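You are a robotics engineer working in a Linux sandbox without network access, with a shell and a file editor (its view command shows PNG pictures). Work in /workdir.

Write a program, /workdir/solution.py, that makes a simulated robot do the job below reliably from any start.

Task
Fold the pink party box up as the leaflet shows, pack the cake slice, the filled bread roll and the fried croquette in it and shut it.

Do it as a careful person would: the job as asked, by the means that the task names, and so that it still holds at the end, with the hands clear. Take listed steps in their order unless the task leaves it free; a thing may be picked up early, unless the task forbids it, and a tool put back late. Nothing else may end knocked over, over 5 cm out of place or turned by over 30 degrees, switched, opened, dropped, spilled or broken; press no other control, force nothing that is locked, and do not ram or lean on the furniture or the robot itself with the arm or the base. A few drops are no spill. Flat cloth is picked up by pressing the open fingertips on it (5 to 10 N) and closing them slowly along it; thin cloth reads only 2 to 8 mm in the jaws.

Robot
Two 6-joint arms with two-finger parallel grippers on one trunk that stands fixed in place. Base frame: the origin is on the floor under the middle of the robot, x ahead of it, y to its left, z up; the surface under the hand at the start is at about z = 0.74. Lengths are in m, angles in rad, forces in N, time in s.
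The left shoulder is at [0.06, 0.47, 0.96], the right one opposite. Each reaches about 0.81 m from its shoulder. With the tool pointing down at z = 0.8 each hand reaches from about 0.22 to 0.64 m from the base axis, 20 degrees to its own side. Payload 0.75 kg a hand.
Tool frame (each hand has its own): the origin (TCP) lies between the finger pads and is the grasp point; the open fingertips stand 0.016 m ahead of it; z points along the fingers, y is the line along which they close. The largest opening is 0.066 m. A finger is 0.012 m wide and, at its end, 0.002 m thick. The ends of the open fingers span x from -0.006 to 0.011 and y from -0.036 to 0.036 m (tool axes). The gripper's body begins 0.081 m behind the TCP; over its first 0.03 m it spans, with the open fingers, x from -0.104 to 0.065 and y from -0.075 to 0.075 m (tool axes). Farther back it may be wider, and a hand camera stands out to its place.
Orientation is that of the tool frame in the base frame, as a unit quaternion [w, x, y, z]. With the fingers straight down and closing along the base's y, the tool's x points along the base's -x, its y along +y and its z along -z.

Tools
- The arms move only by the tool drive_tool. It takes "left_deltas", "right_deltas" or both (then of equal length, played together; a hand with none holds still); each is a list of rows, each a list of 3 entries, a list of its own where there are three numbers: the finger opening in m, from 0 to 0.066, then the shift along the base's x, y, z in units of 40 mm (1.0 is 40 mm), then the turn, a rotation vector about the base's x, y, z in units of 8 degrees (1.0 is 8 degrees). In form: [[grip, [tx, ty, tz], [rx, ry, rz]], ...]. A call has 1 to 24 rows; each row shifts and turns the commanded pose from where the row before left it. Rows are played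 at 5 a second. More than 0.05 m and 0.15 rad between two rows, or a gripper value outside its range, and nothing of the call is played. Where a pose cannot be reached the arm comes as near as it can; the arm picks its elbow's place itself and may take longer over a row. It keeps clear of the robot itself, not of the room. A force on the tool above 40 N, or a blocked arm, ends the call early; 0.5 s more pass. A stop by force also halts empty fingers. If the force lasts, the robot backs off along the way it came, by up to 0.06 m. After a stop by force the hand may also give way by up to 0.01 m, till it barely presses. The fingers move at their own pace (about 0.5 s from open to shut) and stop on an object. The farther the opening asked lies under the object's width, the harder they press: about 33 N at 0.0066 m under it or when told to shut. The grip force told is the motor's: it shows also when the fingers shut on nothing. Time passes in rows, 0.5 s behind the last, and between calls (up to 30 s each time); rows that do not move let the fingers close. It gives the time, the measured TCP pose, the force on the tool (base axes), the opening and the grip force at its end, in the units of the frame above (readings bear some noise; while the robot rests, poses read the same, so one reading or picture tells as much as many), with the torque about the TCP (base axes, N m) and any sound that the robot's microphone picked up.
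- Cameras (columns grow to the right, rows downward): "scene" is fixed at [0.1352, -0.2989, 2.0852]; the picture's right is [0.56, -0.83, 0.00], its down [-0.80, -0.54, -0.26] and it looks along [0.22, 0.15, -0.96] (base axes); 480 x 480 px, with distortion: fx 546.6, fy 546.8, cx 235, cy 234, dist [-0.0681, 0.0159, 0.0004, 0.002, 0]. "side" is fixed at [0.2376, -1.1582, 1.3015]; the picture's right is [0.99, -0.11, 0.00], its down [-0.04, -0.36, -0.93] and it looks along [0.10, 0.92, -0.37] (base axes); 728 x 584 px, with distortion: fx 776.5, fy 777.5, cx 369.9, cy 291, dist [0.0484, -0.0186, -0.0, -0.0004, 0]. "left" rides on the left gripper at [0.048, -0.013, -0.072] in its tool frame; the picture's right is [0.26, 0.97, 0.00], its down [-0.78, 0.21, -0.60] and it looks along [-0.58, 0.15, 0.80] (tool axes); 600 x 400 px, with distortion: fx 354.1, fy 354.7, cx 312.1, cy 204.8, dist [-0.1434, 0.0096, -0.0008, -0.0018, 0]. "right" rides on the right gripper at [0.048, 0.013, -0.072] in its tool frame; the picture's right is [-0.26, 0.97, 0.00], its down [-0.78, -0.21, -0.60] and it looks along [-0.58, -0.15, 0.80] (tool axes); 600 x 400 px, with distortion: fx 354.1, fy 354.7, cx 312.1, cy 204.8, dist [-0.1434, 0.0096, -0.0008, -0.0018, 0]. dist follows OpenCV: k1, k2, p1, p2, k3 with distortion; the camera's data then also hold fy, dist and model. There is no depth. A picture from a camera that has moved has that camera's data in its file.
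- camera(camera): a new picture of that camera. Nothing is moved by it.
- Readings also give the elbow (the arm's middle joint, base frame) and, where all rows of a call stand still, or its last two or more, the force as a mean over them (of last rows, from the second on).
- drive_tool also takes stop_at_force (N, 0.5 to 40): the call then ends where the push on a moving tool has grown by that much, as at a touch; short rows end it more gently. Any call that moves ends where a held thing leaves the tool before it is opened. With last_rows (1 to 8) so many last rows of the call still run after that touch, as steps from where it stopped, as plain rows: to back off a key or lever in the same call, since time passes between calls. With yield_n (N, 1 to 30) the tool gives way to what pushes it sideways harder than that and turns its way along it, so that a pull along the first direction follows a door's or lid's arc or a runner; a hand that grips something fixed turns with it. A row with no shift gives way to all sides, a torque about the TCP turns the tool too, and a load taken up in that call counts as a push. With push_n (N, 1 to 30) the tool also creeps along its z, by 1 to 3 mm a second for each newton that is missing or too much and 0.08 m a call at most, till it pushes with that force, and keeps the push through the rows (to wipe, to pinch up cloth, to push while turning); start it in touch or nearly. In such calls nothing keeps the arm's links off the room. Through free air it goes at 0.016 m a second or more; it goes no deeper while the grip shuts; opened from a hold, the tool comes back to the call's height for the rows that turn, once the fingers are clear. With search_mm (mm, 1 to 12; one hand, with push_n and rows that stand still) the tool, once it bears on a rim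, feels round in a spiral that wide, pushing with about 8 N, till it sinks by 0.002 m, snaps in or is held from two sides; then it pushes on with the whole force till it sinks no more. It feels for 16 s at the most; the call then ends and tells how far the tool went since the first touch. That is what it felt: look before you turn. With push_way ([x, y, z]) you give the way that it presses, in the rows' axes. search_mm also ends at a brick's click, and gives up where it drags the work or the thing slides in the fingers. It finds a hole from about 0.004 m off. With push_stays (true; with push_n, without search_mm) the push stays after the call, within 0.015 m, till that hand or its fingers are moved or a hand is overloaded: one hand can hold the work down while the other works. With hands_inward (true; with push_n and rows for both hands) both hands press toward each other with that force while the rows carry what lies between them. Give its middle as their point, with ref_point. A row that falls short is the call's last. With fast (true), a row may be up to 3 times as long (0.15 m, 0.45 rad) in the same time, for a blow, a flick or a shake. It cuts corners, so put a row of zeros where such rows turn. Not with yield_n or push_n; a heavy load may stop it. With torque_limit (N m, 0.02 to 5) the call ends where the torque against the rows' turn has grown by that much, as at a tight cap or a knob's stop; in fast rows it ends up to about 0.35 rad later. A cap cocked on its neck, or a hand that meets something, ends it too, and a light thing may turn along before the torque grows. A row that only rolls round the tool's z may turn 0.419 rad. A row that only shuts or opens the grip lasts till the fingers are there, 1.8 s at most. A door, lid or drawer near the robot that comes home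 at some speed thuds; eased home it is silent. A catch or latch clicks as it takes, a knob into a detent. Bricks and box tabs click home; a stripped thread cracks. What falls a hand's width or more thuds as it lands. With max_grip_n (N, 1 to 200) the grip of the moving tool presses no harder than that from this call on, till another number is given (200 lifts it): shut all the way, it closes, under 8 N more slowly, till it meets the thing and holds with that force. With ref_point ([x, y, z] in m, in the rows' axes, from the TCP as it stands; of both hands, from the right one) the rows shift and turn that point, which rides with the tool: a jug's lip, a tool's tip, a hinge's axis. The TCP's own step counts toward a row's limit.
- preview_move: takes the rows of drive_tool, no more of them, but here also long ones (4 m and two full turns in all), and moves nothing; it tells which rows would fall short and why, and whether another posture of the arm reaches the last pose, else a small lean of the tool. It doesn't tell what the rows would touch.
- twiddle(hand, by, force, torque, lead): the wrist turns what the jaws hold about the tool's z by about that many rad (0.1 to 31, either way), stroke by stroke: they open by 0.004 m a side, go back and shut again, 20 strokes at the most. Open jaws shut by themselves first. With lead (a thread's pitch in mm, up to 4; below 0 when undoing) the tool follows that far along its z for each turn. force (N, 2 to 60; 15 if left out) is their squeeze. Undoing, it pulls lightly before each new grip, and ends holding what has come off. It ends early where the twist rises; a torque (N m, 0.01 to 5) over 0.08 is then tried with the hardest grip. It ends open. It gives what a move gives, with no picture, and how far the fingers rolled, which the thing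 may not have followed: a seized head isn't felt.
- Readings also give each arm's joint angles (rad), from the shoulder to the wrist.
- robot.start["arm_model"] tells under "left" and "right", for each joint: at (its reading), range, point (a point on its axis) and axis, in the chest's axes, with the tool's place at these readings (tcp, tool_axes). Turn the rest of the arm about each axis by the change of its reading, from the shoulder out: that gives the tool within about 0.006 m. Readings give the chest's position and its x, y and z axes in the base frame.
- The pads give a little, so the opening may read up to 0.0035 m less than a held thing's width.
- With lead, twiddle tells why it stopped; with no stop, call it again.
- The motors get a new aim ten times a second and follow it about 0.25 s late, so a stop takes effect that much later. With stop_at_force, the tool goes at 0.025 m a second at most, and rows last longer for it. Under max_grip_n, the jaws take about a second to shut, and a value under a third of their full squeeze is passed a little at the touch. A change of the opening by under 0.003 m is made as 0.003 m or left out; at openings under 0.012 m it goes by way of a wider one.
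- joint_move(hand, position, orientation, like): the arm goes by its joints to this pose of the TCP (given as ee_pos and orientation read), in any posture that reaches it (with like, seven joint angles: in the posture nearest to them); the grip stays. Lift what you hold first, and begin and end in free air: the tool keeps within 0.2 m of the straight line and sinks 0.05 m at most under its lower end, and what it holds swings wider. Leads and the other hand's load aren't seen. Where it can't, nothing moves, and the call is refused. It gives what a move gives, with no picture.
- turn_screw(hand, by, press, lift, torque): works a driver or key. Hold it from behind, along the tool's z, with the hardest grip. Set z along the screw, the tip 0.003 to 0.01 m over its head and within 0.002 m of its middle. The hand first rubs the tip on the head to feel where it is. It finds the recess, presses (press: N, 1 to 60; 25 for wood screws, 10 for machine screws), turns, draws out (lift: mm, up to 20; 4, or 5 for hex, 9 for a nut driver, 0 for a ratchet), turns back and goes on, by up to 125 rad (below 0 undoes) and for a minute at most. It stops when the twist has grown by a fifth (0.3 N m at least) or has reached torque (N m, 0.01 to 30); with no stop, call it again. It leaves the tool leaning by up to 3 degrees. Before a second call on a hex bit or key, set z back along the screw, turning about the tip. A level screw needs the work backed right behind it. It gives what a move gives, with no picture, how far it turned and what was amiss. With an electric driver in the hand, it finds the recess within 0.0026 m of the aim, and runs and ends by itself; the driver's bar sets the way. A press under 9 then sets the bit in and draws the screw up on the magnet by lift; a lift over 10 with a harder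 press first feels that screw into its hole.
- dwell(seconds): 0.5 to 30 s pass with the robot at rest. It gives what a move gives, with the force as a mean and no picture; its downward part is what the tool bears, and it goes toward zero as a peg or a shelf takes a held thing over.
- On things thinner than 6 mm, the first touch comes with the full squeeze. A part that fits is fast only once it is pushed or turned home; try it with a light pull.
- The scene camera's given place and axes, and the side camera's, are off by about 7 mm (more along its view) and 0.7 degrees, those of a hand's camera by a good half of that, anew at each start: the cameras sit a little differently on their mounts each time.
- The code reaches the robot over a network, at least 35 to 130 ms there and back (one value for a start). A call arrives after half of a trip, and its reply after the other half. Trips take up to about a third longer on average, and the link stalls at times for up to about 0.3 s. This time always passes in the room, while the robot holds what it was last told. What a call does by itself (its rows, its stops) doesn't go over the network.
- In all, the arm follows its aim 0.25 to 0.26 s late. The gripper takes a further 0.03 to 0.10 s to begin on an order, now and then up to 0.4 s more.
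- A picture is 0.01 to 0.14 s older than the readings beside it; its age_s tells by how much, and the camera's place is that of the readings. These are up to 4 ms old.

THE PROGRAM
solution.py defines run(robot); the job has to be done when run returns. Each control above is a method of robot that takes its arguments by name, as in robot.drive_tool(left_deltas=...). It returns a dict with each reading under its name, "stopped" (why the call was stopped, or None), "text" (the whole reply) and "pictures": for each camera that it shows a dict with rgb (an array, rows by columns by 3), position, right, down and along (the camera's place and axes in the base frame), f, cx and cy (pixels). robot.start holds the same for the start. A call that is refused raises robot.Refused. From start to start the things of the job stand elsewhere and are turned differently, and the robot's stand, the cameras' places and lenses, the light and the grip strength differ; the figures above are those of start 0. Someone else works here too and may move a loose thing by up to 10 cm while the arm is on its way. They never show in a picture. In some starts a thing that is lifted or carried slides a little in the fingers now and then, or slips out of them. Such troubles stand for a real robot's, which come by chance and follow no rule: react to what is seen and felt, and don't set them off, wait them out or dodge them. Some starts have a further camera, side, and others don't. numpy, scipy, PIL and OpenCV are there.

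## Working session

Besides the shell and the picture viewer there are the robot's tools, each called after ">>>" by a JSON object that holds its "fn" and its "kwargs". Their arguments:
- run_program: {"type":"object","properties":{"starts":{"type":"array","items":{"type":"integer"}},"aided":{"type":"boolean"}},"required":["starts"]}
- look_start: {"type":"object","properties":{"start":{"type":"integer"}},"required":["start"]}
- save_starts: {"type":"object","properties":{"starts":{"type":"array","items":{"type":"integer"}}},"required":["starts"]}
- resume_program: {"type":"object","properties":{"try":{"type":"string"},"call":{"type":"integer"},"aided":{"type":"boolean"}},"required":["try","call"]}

Start 0 reads:
time: 0.0
left_ee_pos: [0.2893, 0.0056, 1.0618]
left_orientation: [-0.005, 0.003, 1.0, 0.011]
left_wrist_force: [0.5, -0.6, 0.0]
left_moment: [-0.01, 0.01, 0.0]
left_grip_width: 0.0661
left_grip_force: 0.0
left_joint angles: [1.112, 0.766, 0.0, 0.367, 0.0, 2.032, 1.107]
left_elbow: [0.171, 0.2451, 1.1351]
right_ee_pos: [0.343, -0.318, 0.9853]
right_orientation: [-0.009, -0.003, 1.0, -0.005]
right_wrist_force: [0.3, -0.2, 0.7]
right_moment: [0.0, -0.03, 0.0]
right_grip_width: 0.0661
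right_grip_force: 0.1
right_joint angles: [0.494, -0.079, 0.0, 1.915, 0.0, 1.326, 0.489]
right_elbow: [0.091, -0.4531, 1.2639]
chest position: [-0.0, 0.0, 0.9599]
chest axes: [[1.0, 0.0, 0.0], [0.0, 1.0, 0.0], [0.0, 0.0, 1.0]]
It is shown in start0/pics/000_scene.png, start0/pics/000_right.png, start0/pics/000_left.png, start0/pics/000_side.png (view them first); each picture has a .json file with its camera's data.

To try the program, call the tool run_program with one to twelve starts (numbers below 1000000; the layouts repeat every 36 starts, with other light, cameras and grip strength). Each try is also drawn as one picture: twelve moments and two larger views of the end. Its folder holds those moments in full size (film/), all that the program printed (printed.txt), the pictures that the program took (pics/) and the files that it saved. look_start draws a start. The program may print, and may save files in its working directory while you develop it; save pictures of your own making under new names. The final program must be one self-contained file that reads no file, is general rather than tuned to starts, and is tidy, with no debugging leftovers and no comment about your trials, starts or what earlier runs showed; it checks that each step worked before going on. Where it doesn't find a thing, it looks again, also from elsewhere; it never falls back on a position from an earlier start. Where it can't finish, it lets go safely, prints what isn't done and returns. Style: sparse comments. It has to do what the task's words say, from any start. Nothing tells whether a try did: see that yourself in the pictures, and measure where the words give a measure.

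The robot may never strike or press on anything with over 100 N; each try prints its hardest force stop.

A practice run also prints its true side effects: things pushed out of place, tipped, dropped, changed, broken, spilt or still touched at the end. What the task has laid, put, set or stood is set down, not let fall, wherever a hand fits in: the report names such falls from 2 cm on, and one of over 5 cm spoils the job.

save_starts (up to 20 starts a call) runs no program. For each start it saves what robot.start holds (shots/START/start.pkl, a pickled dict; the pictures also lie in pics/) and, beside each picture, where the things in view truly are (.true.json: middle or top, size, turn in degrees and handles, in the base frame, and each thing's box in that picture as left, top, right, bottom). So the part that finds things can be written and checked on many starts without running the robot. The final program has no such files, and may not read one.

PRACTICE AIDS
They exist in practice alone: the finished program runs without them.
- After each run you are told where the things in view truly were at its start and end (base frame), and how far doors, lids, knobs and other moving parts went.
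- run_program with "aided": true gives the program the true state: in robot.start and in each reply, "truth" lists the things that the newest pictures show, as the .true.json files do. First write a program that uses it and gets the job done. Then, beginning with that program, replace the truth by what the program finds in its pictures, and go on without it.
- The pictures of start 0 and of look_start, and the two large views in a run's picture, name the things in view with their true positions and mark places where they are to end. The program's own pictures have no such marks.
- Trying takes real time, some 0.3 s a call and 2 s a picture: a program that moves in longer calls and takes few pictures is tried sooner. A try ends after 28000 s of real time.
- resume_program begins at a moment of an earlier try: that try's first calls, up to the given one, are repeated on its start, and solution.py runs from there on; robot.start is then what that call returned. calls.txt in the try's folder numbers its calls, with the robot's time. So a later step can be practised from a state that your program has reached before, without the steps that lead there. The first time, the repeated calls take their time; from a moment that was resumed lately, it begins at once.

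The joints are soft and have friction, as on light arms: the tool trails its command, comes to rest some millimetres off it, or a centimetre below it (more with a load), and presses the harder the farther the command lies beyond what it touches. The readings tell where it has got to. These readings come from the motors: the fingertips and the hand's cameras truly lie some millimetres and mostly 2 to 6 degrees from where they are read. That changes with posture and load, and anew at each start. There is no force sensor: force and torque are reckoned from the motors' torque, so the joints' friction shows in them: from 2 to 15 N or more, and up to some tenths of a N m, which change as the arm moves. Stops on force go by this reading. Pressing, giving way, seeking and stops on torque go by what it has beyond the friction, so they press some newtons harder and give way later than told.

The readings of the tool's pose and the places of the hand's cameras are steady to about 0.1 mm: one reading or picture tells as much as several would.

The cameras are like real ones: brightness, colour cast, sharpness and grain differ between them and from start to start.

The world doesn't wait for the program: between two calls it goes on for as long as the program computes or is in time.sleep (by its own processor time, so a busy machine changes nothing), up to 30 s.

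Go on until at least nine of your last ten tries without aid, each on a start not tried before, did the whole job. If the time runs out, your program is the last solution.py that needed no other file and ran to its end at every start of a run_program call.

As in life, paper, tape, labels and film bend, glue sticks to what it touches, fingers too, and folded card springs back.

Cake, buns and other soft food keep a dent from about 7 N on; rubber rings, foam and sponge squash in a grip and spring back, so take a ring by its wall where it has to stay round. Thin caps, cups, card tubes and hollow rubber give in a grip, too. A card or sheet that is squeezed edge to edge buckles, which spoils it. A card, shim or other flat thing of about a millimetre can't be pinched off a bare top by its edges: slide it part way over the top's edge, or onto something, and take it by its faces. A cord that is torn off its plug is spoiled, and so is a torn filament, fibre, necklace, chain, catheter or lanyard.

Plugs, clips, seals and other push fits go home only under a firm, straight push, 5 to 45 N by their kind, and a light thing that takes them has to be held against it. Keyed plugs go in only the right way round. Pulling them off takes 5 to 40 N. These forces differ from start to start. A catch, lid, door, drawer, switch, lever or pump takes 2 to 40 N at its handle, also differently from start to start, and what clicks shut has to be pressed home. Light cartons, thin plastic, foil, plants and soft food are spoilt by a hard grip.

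```bash
cd /workdir; ls -laR . | head -50; for f in start0/pics/*.json; do echo $f; cat $f; echo; done; nproc; free -g; python3 -V
```

```text
.:
total 16
drwxr-xr-x  4 agent agent 4096 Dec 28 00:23 .
drwxr-xr-x 22 root  root  4096 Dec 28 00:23 ..
drwxr-xr-x  2 agent agent 4096 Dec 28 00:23 pics
drwxr-xr-x  3 agent agent 4096 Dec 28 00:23 start0

./pics:
total 8
drwxr-xr-x 2 agent agent 4096 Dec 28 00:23 .
drwxr-xr-x 4 agent agent 4096 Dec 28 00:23 ..

./start0:
total 12
drwxr-xr-x 3 agent agent 4096 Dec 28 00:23 .
drwxr-xr-x 4 agent agent 4096 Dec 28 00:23 ..
drwxr-xr-x 2 agent agent 4096 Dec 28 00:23 pics

./start0/pics:
total 1412
drwxr-xr-x 2 agent agent   4096 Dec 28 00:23 .
drwxr-xr-x 3 agent agent   4096 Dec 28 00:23 ..
-rw-r--r-- 1 agent agent    277 Jan  1  1970 000_left.json
-rw-r--r-- 1 agent agent 281068 Jan  1  1970 000_left.png
-rw-r--r-- 1 agent agent    280 Jan  1  1970 000_right.json
-rw-r--r-- 1 agent agent 265375 Jan  1  1970 000_right.png
-rw-r--r-- 1 agent agent    275 Jan  1  1970 000_scene.json
-rw-r--r-- 1 agent agent 341936 Jan  1  1970 000_scene.png
-rw-r--r-- 1 agent agent    276 Jan  1  1970 000_side.json
-rw-r--r-- 1 agent agent 527478 Jan  1  1970 000_side.png
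start0/pics/000_left.json
{"position": [0.242, -0.0093, 1.1345], "right": [-0.2507, 0.9678, 0.0225], "down": [0.7838, 0.1893, 0.5915], "along": [0.5682, 0.1659, -0.806], "f": 354.1, "cx": 312.1, "cy": 204.8, "fy": 354.7, "dist": [-0.1434, 0.0096, -0.0008, -0.0018, 0], "model": "radial", "age_s": 0.098}
start0/pics/000_right.json
{"position": [0.296, -0.3051, 1.0588], "right": [0.2519, 0.9676, -0.0155], "down": [0.7874, -0.1956, 0.5845], "along": [0.5626, -0.1594, -0.8112], "f": 354.1, "cx": 312.1, "cy": 204.8, "fy": 354.7, "dist": [-0.1434, 0.0096, -0.0008, -0.0018, 0], "model": "radial", "age_s": 0.104}
start0/pics/000_scene.json
{"position": [0.1352, -0.2989, 2.0852], "right": [0.5554, -0.8316, 0.0], "down": [-0.802, -0.5357, -0.2644], "along": [0.2199, 0.1469, -0.9644], "f": 546.6, "cx": 235.0, "cy": 234.0, "fy": 546.8, "dist": [-0.0681, 0.0159, 0.0004, 0.002, 0], "model": "radial", "age_s": 0.103}
start0/pics/000_side.json
{"position": [0.2376, -1.1582, 1.3015], "right": [0.9939, -0.1105, 0.0], "down": [-0.0405, -0.3641, -0.9305], "along": [0.1028, 0.9248, -0.3664], "f": 776.5, "cx": 369.9, "cy": 291.0, "fy": 777.5, "dist": [0.0484, -0.0186, -0.0, -0.0004, 0], "model": "radial", "age_s": 0.093}
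2
               total        used        free      shared  buff/cache   available
Mem:               3           0           3           0           0           3
Swap:              0           0           0
Python 3.13.15
```

View /workdir/start0/pics/000_scene.png

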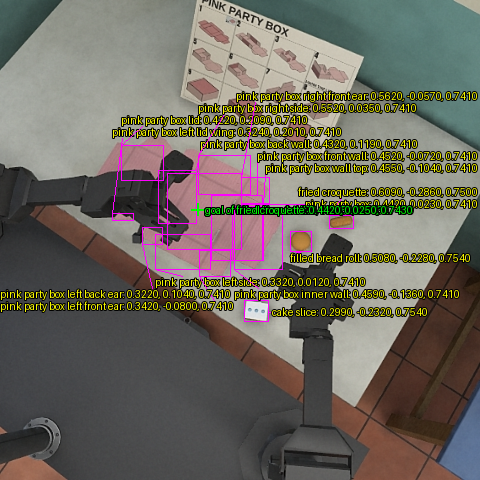

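View /workdir/start0/pics/000_right.png

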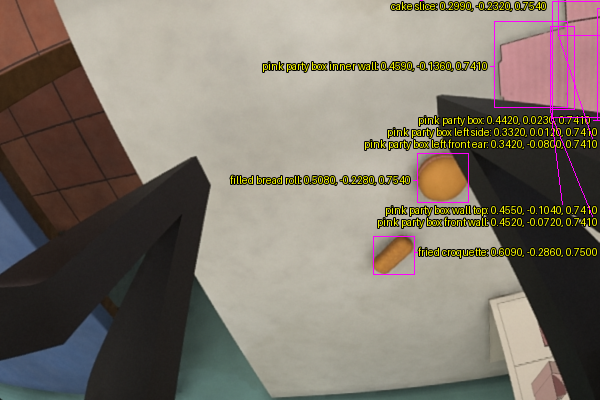

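View /workdir/start0/pics/000_left.png

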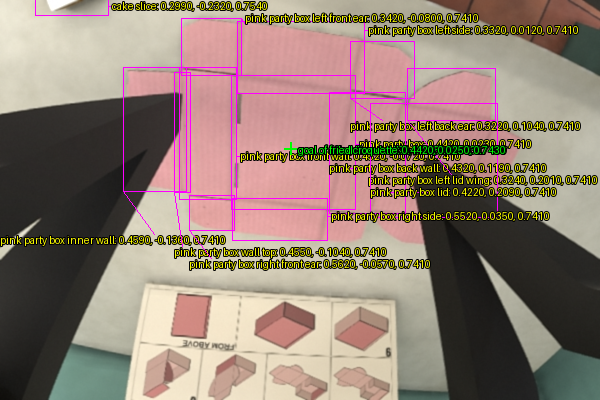

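View /workdir/start0/pics/000_side.png

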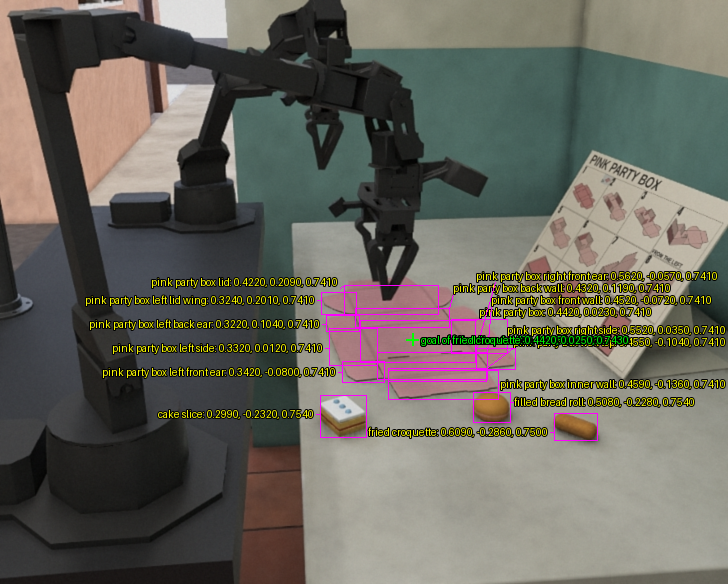

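>>> {"fn": "save_starts", "kwargs": {"starts": [0,1,2,3,4,5,6,7,8,9,10,11,12,13,14,15,16,17,18,19]}}

```text
shots/0: start.pkl, pics/000_scene.true.json, pics/000_right.true.json, pics/000_left.true.json, pics/000_side.true.json
shots/1: start.pkl, pics/000_scene.true.json, pics/000_right.true.json, pics/000_left.true.json, pics/000_side.true.json
shots/2: start.pkl, pics/000_scene.true.json, pics/000_right.true.json, pics/000_left.true.json, pics/000_side.true.json
shots/3: start.pkl, pics/000_scene.true.json, pics/000_right.true.json, pics/000_left.true.json, pics/000_side.true.json
shots/4: start.pkl, pics/000_scene.true.json, pics/000_right.true.json, pics/000_left.true.json, pics/000_side.true.json
shots/5: start.pkl, pics/000_scene.true.json, pics/000_right.true.json, pics/000_left.true.json, pics/000_side.true.json
shots/6: start.pkl, pics/000_scene.true.json, pics/000_right.true.json, pics/000_left.true.json, pics/000_side.true.json
shots/7: start.pkl, pics/000_scene.true.json, pics/000_right.true.json, pics/000_left.true.json, pics/000_side.true.json
shots/8: start.pkl, pics/000_scene.true.json, pics/000_right.true.json, pics/000_left.true.json, pics/000_side.true.json
shots/9: start.pkl, pics/000_scene.true.json, pics/000_right.true.json, pics/000_left.true.json, pics/000_side.true.json
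shots/10: start.pkl, pics/000_scene.true.json, pics/000_right.true.json, pics/000_left.true.json, pics/000_side.true.json
shots/11: start.pkl, pics/000_scene.true.json, pics/000_right.true.json, pics/000_left.true.json, pics/000_side.true.json
shots/12: start.pkl, pics/000_scene.true.json, pics/000_right.true.json, pics/000_left.true.json, pics/000_side.true.json
shots/13: start.pkl, pics/000_scene.true.json, pics/000_right.true.json, pics/000_left.true.json, pics/000_side.true.json
shots/14: start.pkl, pics/000_scene.true.json, pics/000_right.true.json, pics/000_left.true.json, pics/000_side.true.json
shots/15: start.pkl, pics/000_scene.true.json, pics/000_right.true.json, pics/000_left.true.json, pics/000_side.true.json
shots/16: start.pkl, pics/000_scene.true.json, pics/000_right.true.json, pics/000_left.true.json, pics/000_side.true.json
shots/17: start.pkl, pics/000_scene.true.json, pics/000_right.true.json, pics/000_left.true.json, pics/000_side.true.json
shots/18: start.pkl, pics/000_scene.true.json, pics/000_right.true.json, pics/000_left.true.json, pics/000_side.true.json
shots/19: start.pkl, pics/000_scene.true.json, pics/000_right.true.json, pics/000_left.true.json, pics/000_side.true.json
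```

>>> {"fn": "save_starts", "kwargs": {"starts": [20,21,22,23,24,25,26,27,28,29,30,31,32,33,34,35]}}

```text
shots/20: start.pkl, pics/000_scene.true.json, pics/000_right.true.json, pics/000_left.true.json, pics/000_side.true.json
shots/21: start.pkl, pics/000_scene.true.json, pics/000_right.true.json, pics/000_left.true.json, pics/000_side.true.json
shots/22: start.pkl, pics/000_scene.true.json, pics/000_right.true.json, pics/000_left.true.json, pics/000_side.true.json
shots/23: start.pkl, pics/000_scene.true.json, pics/000_right.true.json, pics/000_left.true.json, pics/000_side.true.json
shots/24: start.pkl, pics/000_scene.true.json, pics/000_right.true.json, pics/000_left.true.json, pics/000_side.true.json
shots/25: start.pkl, pics/000_scene.true.json, pics/000_right.true.json, pics/000_left.true.json, pics/000_side.true.json
shots/26: start.pkl, pics/000_scene.true.json, pics/000_right.true.json, pics/000_left.true.json, pics/000_side.true.json
shots/27: start.pkl, pics/000_scene.true.json, pics/000_right.true.json, pics/000_left.true.json, pics/000_side.true.json
shots/28: start.pkl, pics/000_scene.true.json, pics/000_right.true.json, pics/000_left.true.json, pics/000_side.true.json
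shots/29: start.pkl, pics/000_scene.true.json, pics/000_right.true.json, pics/000_left.true.json, pics/000_side.true.json
shots/30: start.pkl, pics/000_scene.true.json, pics/000_right.true.json, pics/000_left.true.json, pics/000_side.true.json
shots/31: start.pkl, pics/000_scene.true.json, pics/000_right.true.json, pics/000_left.true.json, pics/000_side.true.json
shots/32: start.pkl, pics/000_scene.true.json, pics/000_right.true.json, pics/000_left.true.json, pics/000_side.true.json
shots/33: start.pkl, pics/000_scene.true.json, pics/000_right.true.json, pics/000_left.true.json, pics/000_side.true.json
shots/34: start.pkl, pics/000_scene.true.json, pics/000_right.true.json, pics/000_left.true.json, pics/000_side.true.json
shots/35: start.pkl, pics/000_scene.true.json, pics/000_right.true.json, pics/000_left.true.json, pics/000_side.true.json
```

```bash
cd /workdir; ls -R shots/0; cat shots/0/pics/000_scene.true.json; echo; python3 -c "
import pickle
d=pickle.load(open('shots/0/start.pkl','rb'))
for k,v in d.items():
    if k!='pictures': print(k,':',v)
for k,v in d['pictures'].items():
    print(k,{a:(b if a!='rgb' else b.shape) for a,b in v.items()})
"; pip list 2>/dev/null
```

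```text
shots/0:
pics
start.pkl

shots/0/pics:
000_left.json
000_left.png
000_left.true.json
000_right.json
000_right.png
000_right.true.json
000_scene.json
000_scene.png
000_scene.true.json
000_side.json
000_side.png
000_side.true.json
{"time_s": 0.0, "things": [{"name": "pink party box", "centre": [0.442, 0.023, 0.741], "size": [0.163, 0.133, 0.003], "yaw": 6.0, "tilt": 0, "foot_top_z": [0.74, 0.743], "box": [167, 173, 241, 249]}, {"name": "cake slice", "centre": [0.299, -0.232, 0.754], "size": [0.054, 0.042, 0.028], "yaw": -64.0, "tilt": 0, "foot_top_z": [0.74, 0.768], "box": [244, 300, 268, 321]}, {"name": "pink party box inside", "top": [0.442, 0.025, 0.743], "size": [0.136, 0.096], "yaw": 6.0}, {"name": "filled bread roll", "centre": [0.508, -0.228, 0.754], "size": [0.051, 0.051, 0.028], "yaw": -114.0, "tilt": 0, "foot_top_z": [0.74, 0.768], "box": [290, 231, 311, 251]}, {"name": "fried croquette", "centre": [0.609, -0.286, 0.75], "size": [0.058, 0.024, 0.021], "yaw": 136.0, "tilt": 0, "foot_top_z": [0.74, 0.761], "box": [329, 215, 353, 228]}, {"name": "pink party box left side", "centre": [0.332, 0.012, 0.741], "moves": "turns", "axis": [-0.11, 0.99, 0.0], "pivot": [0.361, 0.015, 0.741], "now": -0.0, "shut_open": [90.0, 0.0], "box": [155, 234, 210, 269]}, {"name": "pink party box inner wall", "centre": [0.459, -0.136, 0.741], "handles": [[0.461, -0.156, 0.741]], "moves": "turns", "axis": [-0.99, -0.11, 0.0], "pivot": [0.456, -0.107, 0.741], "now": -0.0, "shut_open": [90.0, 0.0], "box": [234, 207, 282, 269]}, {"name": "pink party box left front ear", "centre": [0.342, -0.08, 0.741], "handles": [[0.355, -0.102, 0.741]], "moves": "turns", "axis": [-0.99, -0.11, 0.0], "pivot": [0.338, -0.051, 0.741], "now": -0.0, "shut_open": [90.0, 0.0], "box": [199, 250, 230, 276]},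 {"name": "pink party box left back ear", "centre": [0.322, 0.104, 0.741], "handles": [[0.331, 0.128, 0.741]], "moves": "turns", "axis": [0.99, 0.11, 0.0], "pivot": [0.325, 0.075, 0.741], "now": 0.0, "shut_open": [90.0, 0.0], "box": [142, 227, 162, 244]}, {"name": "pink party box wall top", "centre": [0.455, -0.104, 0.741], "moves": "turns", "axis": [-0.99, -0.11, 0.0], "pivot": [0.455, -0.1, 0.741], "now": -0.0, "shut_open": [90.0, 0.0], "box": [232, 206, 263, 260]}, {"name": "pink party box front wall", "centre": [0.452, -0.072, 0.741], "moves": "turns", "axis": [-0.99, -0.11, 0.0], "pivot": [0.449, -0.043, 0.741], "now": -0.0, "shut_open": [90.0, 0.0], "box": [211, 195, 262, 260]}, {"name": "pink party box back wall", "centre": [0.432, 0.119, 0.741], "moves": "turns", "axis": [0.99, 0.11, 0.0], "pivot": [0.435, 0.09, 0.741], "now": -0.0, "shut_open": [90.0, 0.0], "box": [158, 170, 196, 223]}, {"name": "pink party box left lid wing", "centre": [0.324, 0.201, 0.741], "handles": [[0.302, 0.214, 0.741]], "moves": "turns", "axis": [-0.11, 0.99, 0.0], "pivot": [0.346, 0.201, 0.741], "now": 0.0, "shut_open": [90.0, 0.0], "box": [112, 213, 133, 220]}, {"name": "pink party box lid", "centre": [0.422, 0.209, 0.741], "moves": "turns", "axis": [0.99, 0.11, 0.0], "pivot": [0.429, 0.147, 0.741], "now": -0.0, "shut_open": [90.0, 0.0], "box": [121, 145, 163, 180]}, {"name": "pink party box right side", "centre": [0.552, 0.035, 0.741], "moves": "turns", "axis": [0.11, -0.99, 0.0], "pivot": [0.523, 0.032, 0.741], "now": -0.0, "shut_open": [90.0, 0.0], "box": [198, 155, 250, 194]}, {"name": "pink party box right front ear", "centre": [0.562, -0.057, 0.741], "handles": [[0.56, -0.08, 0.741]], "moves": "turns", "axis": [-0.99, -0.11, 0.0], "pivot": [0.559, -0.028, 0.741], "now": -0.0, "shut_open":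 [90.0, 0.0], "box": [241, 177, 269, 203]}]}
stopped : None
text : time: 0.0
left_ee_pos: [0.2893, 0.0056, 1.0618]
left_orientation: [-0.005, 0.003, 1.0, 0.011]
left_wrist_force: [0.5, -0.6, 0.0]
left_moment: [-0.01, 0.01, 0.0]
left_grip_width: 0.0661
left_grip_force: 0.0
left_joint angles: [1.112, 0.766, 0.0, 0.367, 0.0, 2.032, 1.107]
left_elbow: [0.171, 0.2451, 1.1351]
right_ee_pos: [0.343, -0.318, 0.9853]
right_orientation: [-0.009, -0.003, 1.0, -0.005]
right_wrist_force: [0.3, -0.2, 0.7]
right_moment: [0.0, -0.03, 0.0]
right_grip_width: 0.0661
right_grip_force: 0.1
right_joint angles: [0.494, -0.079, 0.0, 1.915, 0.0, 1.326, 0.489]
right_elbow: [0.091, -0.4531, 1.2639]
chest position: [-0.0, 0.0, 0.9599]
chest axes: [[1.0, 0.0, 0.0], [0.0, 1.0, 0.0], [0.0, 0.0, 1.0]]
time : 0.0
left_ee_pos : [0.2893, 0.0056, 1.0618]
left_orientation : [-0.005, 0.003, 1.0, 0.011]
left_wrist_force : [0.5, -0.6, 0.0]
left_moment : [-0.01, 0.01, 0.0]
left_grip_width : 0.0661
left_grip_force : 0.0
left_joint angles : [1.112, 0.766, 0.0, 0.367, 0.0, 2.032, 1.107]
left_elbow : [0.171, 0.2451, 1.1351]
right_ee_pos : [0.343, -0.318, 0.9853]
right_orientation : [-0.009, -0.003, 1.0, -0.005]
right_wrist_force : [0.3, -0.2, 0.7]
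right_moment : [0.0, -0.03, 0.0]
right_grip_width : 0.0661
right_grip_force : 0.1
right_joint angles : [0.494, -0.079, 0.0, 1.915, 0.0, 1.326, 0.489]
right_elbow : [0.091, -0.4531, 1.2639]
chest position : [-0.0, 0.0, 0.9599]
chest axes : [[1.0, 0.0, 0.0], [0.0, 1.0, 0.0], [0.0, 0.0, 1.0]]
arm_model : {'left': {'at': [1.1123, 0.76672, 0.0, 0.36669, 0.0007, 2.03244, 1.10671], 'range': [[-3.05433, 3.05433], [-1.81514, 1.22173], [0.0, 0.0], [0.03491, 3.10669], [-3.05433, 3.05433], [-1.8326, 2.19911], [-3.05433, 3.05433]], 'point': [[0.06, 0.47, -0.0481], [0.06, 0.47, 0.0], [0.06, 0.47, 0.0], [0.1711, 0.2449, 0.1747], [0.2513, 0.0824, 0.2594], [0.2914, 0.0012, 0.3018], [0.2902, 0.0034, 0.1971]], 'axis': [[0.0, 0.0, -1.0], [0.8967, 0.4426, 0.0], [0.0, 0.0, 0.0], [0.8967, 0.4426, 0.0], [-0.4009, 0.8123, -0.4235], [0.8969, 0.4423, -0.0006], [0.0113, -0.0215, 0.9997]], 'slides': [False, False, False, False, False, False, False], 'tcp': [0.2892, 0.0055, 0.1021], 'tool_axes': [[-0.9999, 0.0051, 0.0106], [0.0053, 0.9998, 0.0214], [-0.0105, 0.0215, -0.9997]]}, 'right': {'at': [0.4934, -0.07941, 0.0, 1.91515, -0.00052, 1.32628, 0.48817], 'range': [[-3.05433, 3.05433], [-1.81514, 1.22173], [0.0, 0.0], [0.03491, 3.10669], [-3.05433, 3.05433], [-1.8326, 2.19911], [-3.05433, 3.05433]], 'point': [[0.06, -0.47, -0.048], [0.06, -0.47, 0.0], [0.06, -0.47, 0.0], [0.0913, -0.4532, 0.3038], [0.2613, -0.3617, 0.2514], [0.3463, -0.316, 0.2252], [0.3445, -0.3171, 0.1205]], 'axis': [[0.0, 0.0, 1.0], [-0.4736, 0.8807, 0.0], [0.0, 0.0, 0.0], [-0.4736, 0.8807, 0.0], [0.85, 0.4571, -0.2619], [-0.4737, 0.8807, -0.0005], [-0.0178, -0.0101, -0.9998]], 'slides': [False, False, False, False, False, False, False], 'tcp': [0.3429, -0.318, 0.0255], 'tool_axes': [[-0.9998, -0.0044, 0.017], [-0.0046, 0.9999, -0.01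], [-0.017, -0.0101, -0.9998]]}}
scene {'position': array([ 0.1352, -0.2989,  2.0852]), 'right': array([ 0.5554, -0.8316,  0.    ]), 'down': array([-0.802 , -0.5357, -0.2644]), 'along': array([ 0.2199,  0.1469, -0.9644]), 'f': 546.6, 'cx': 235.0, 'cy': 234.0, 'fy': 546.8, 'dist': array([-0.0681,  0.0159,  0.0004,  0.002 ,  0.    ]), 'model': 'radial', 'age_s': 0.103, 'rgb': (480, 480, 3)}
right {'position': array([ 0.296 , -0.3051,  1.0588]), 'right': array([ 0.2519,  0.9676, -0.0155]), 'down': array([ 0.7874, -0.1956,  0.5845]), 'along': array([ 0.5626, -0.1594, -0.8112]), 'f': 354.1, 'cx': 312.1, 'cy': 204.8, 'fy': 354.7, 'dist': array([-0.1434,  0.0096, -0.0008, -0.0018,  0.    ]), 'model': 'radial', 'age_s': 0.104, 'rgb': (400, 600, 3)}
left {'position': array([ 0.242 , -0.0093,  1.1345]), 'right': array([-0.2507,  0.9678,  0.0225]), 'down': array([0.7838, 0.1893, 0.5915]), 'along': array([ 0.5682,  0.1659, -0.806 ]), 'f': 354.1, 'cx': 312.1, 'cy': 204.8, 'fy': 354.7, 'dist': array([-0.1434,  0.0096, -0.0008, -0.0018,  0.    ]), 'model': 'radial', 'age_s': 0.098, 'rgb': (400, 600, 3)}
side {'position': array([ 0.2376, -1.1582,  1.3015]), 'right': array([ 0.9939, -0.1105,  0.    ]), 'down': array([-0.0405, -0.3641, -0.9305]), 'along': array([ 0.1028,  0.9248, -0.3664]), 'f': 776.5, 'cx': 369.9, 'cy': 291.0, 'fy': 777.5, 'dist': array([ 0.0484, -0.0186, -0.    , -0.0004,  0.    ]), 'model': 'radial', 'age_s': 0.093, 'rgb': (584, 728, 3)}
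```

```bash
cd /workdir; mkdir -p v; python3 -c "
import pickle, numpy as np
from PIL import Image
for s in range(36):
    d=pickle.load(open(f'shots/{s}/start.pkl','rb'))
    print(s, list(d['pictures']), d['left_ee_pos'], d['right_ee_pos'])
d=pickle.load(open('shots/0/start.pkl','rb'))
Image.fromarray(d['pictures']['scene']['rgb']).resize((1200,1200),Image.LANCZOS).save('v/a.png')
Image.fromarray(d['pictures']['left']['rgb']).resize((1500,1000),Image.LANCZOS).save('v/b.png')
Image.fromarray(d['pictures']['side']['rgb']).crop((280,130,728,470)).resize((448*3,340*3),Image.LANCZOS).save('v/c.png')
"; python3 -c "import mujoco" ; python3 -c "import scipy,cv2,numpy;print(scipy.__version__,cv2.__version__,numpy.__version__)"; python3 -c "import matplotlib"
```

```text
0 ['scene', 'right', 'left', 'side'] [0.2893, 0.0056, 1.0618] [0.343, -0.318, 0.9853]
1 ['scene', 'right', 'left', 'side'] [0.3769, 0.1787, 0.9756] [0.4151, -0.2066, 0.9727]
2 ['scene', 'right', 'left', 'side'] [0.3823, 0.275, 0.9996] [0.3421, -0.0832, 0.9757]
3 ['scene', 'right', 'left', 'side'] [0.3181, 0.1554, 1.0161] [0.3814, -0.1689, 0.9814]
4 ['scene', 'right', 'left', 'side'] [0.3094, 0.1719, 1.0585] [0.3335, -0.1128, 0.9801]
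5 ['scene', 'right', 'left', 'side'] [0.4161, 0.346, 0.9991] [0.2821, -0.0613, 1.0662]
6 ['scene', 'right', 'left', 'side'] [0.4026, 0.3346, 0.9828] [0.2791, -0.0718, 1.064]
7 ['scene', 'right', 'left', 'side'] [0.3329, 0.1179, 0.9815] [0.3539, -0.2216, 1.0547]
8 ['scene', 'right', 'left', 'side'] [0.3876, 0.1563, 0.9723] [0.3332, -0.1154, 1.0111]
9 ['scene', 'right', 'left', 'side'] [0.3768, 0.1813, 1.0087] [0.3368, -0.1028, 1.0145]
10 ['scene', 'right', 'left', 'side'] [0.3716, 0.2422, 1.0462] [0.2771, -0.0794, 1.0607]
11 ['scene', 'right', 'left', 'side'] [0.2823, 0.0641, 1.0575] [0.3441, -0.2372, 1.0351]
12 ['scene', 'right', 'left', 'side'] [0.3953, 0.1338, 0.9642] [0.3726, -0.1863, 0.9861]
13 ['scene', 'right', 'left', 'side'] [0.2893, 0.0077, 1.0487] [0.3352, -0.25, 1.0496]
14 ['scene', 'right', 'left', 'side'] [0.349, 0.0518, 0.9853] [0.4612, -0.36, 0.9707]
15 ['scene', 'right', 'left', 'side'] [0.3401, 0.0952, 1.0414] [0.4328, -0.2918, 1.0059]
16 ['scene', 'right', 'left', 'side'] [0.3358, 0.1093, 1.04] [0.3226, -0.1436, 1.0145]
17 ['scene', 'right', 'left', 'side'] [0.3473, 0.0605, 0.9738] [0.3632, -0.2051, 0.9764]
18 ['scene', 'right', 'left', 'side'] [0.2766, 0.0865, 1.0527] [0.4284, -0.3044, 1.0457]
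19 ['scene', 'right', 'left', 'side'] [0.3468, 0.234, 1.0563] [0.346, -0.0632, 1.0176]
20 ['scene', 'right', 'left', 'side'] [0.3744, 0.279, 1.0009] [0.2828, -0.0555, 1.0691]
21 ['scene', 'right', 'left', 'side'] [0.3302, 0.1257, 1.0046] [0.4076, -0.2199, 1.003]
22 ['scene', 'right', 'left', 'side'] [0.3844, 0.3499, 1.0462] [0.2863, -0.0301, 1.0679]
23 ['scene', 'right', 'left', 'side'] [0.2838, 0.0567, 1.0613] [0.383, -0.248, 0.9927]
24 ['scene', 'right', 'left', 'side'] [0.2777, 0.0825, 1.0514] [0.3734, -0.1851, 0.9988]
25 ['scene', 'right', 'left', 'side'] [0.3622, 0.2954, 1.0268] [0.3508, -0.0219, 1.0037]
26 ['scene', 'right', 'left', 'side'] [0.392, 0.1437, 0.9727] [0.2639, -0.1174, 1.0738]
27 ['scene', 'right', 'left', 'side'] [0.3017, 0.1853, 1.0713] [0.3429, -0.0811, 1.0129]
28 ['scene', 'right', 'left', 'side'] [0.3404, 0.094, 1.0152] [0.3245, -0.1398, 1.0202]
29 ['scene', 'right', 'left', 'side'] [0.3605, 0.2099, 0.9877] [0.335, -0.1097, 0.99]
30 ['scene', 'right', 'left', 'side'] [0.2843, 0.0549, 1.0471] [0.3566, -0.2168, 0.9997]
31 ['scene', 'right', 'left', 'side'] [0.3489, 0.055, 0.9864] [0.3549, -0.2198, 1.0455]
32 ['scene', 'right', 'left', 'side'] [0.3422, 0.0874, 1.0145] [0.3663, -0.2004, 1.0315]
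33 ['scene', 'right', 'left', 'side'] [0.2615, 0.1255, 1.0684] [0.3353, -0.1082, 0.9806]
34 ['scene', 'right', 'left', 'side'] [0.3497, 0.0506, 1.0275] [0.3434, -0.2382, 1.0713]
35 ['scene', 'right', 'left', 'side'] [0.3485, 0.0548, 0.9974] [0.4551, -0.3124, 0.9647]
1.16.1 4.12.0 2.3.5Traceback (most recent call last):
  File "<string>", line 1, in <module>
    import matplotlib
ModuleNotFoundError: No module named 'matplotlib'
```

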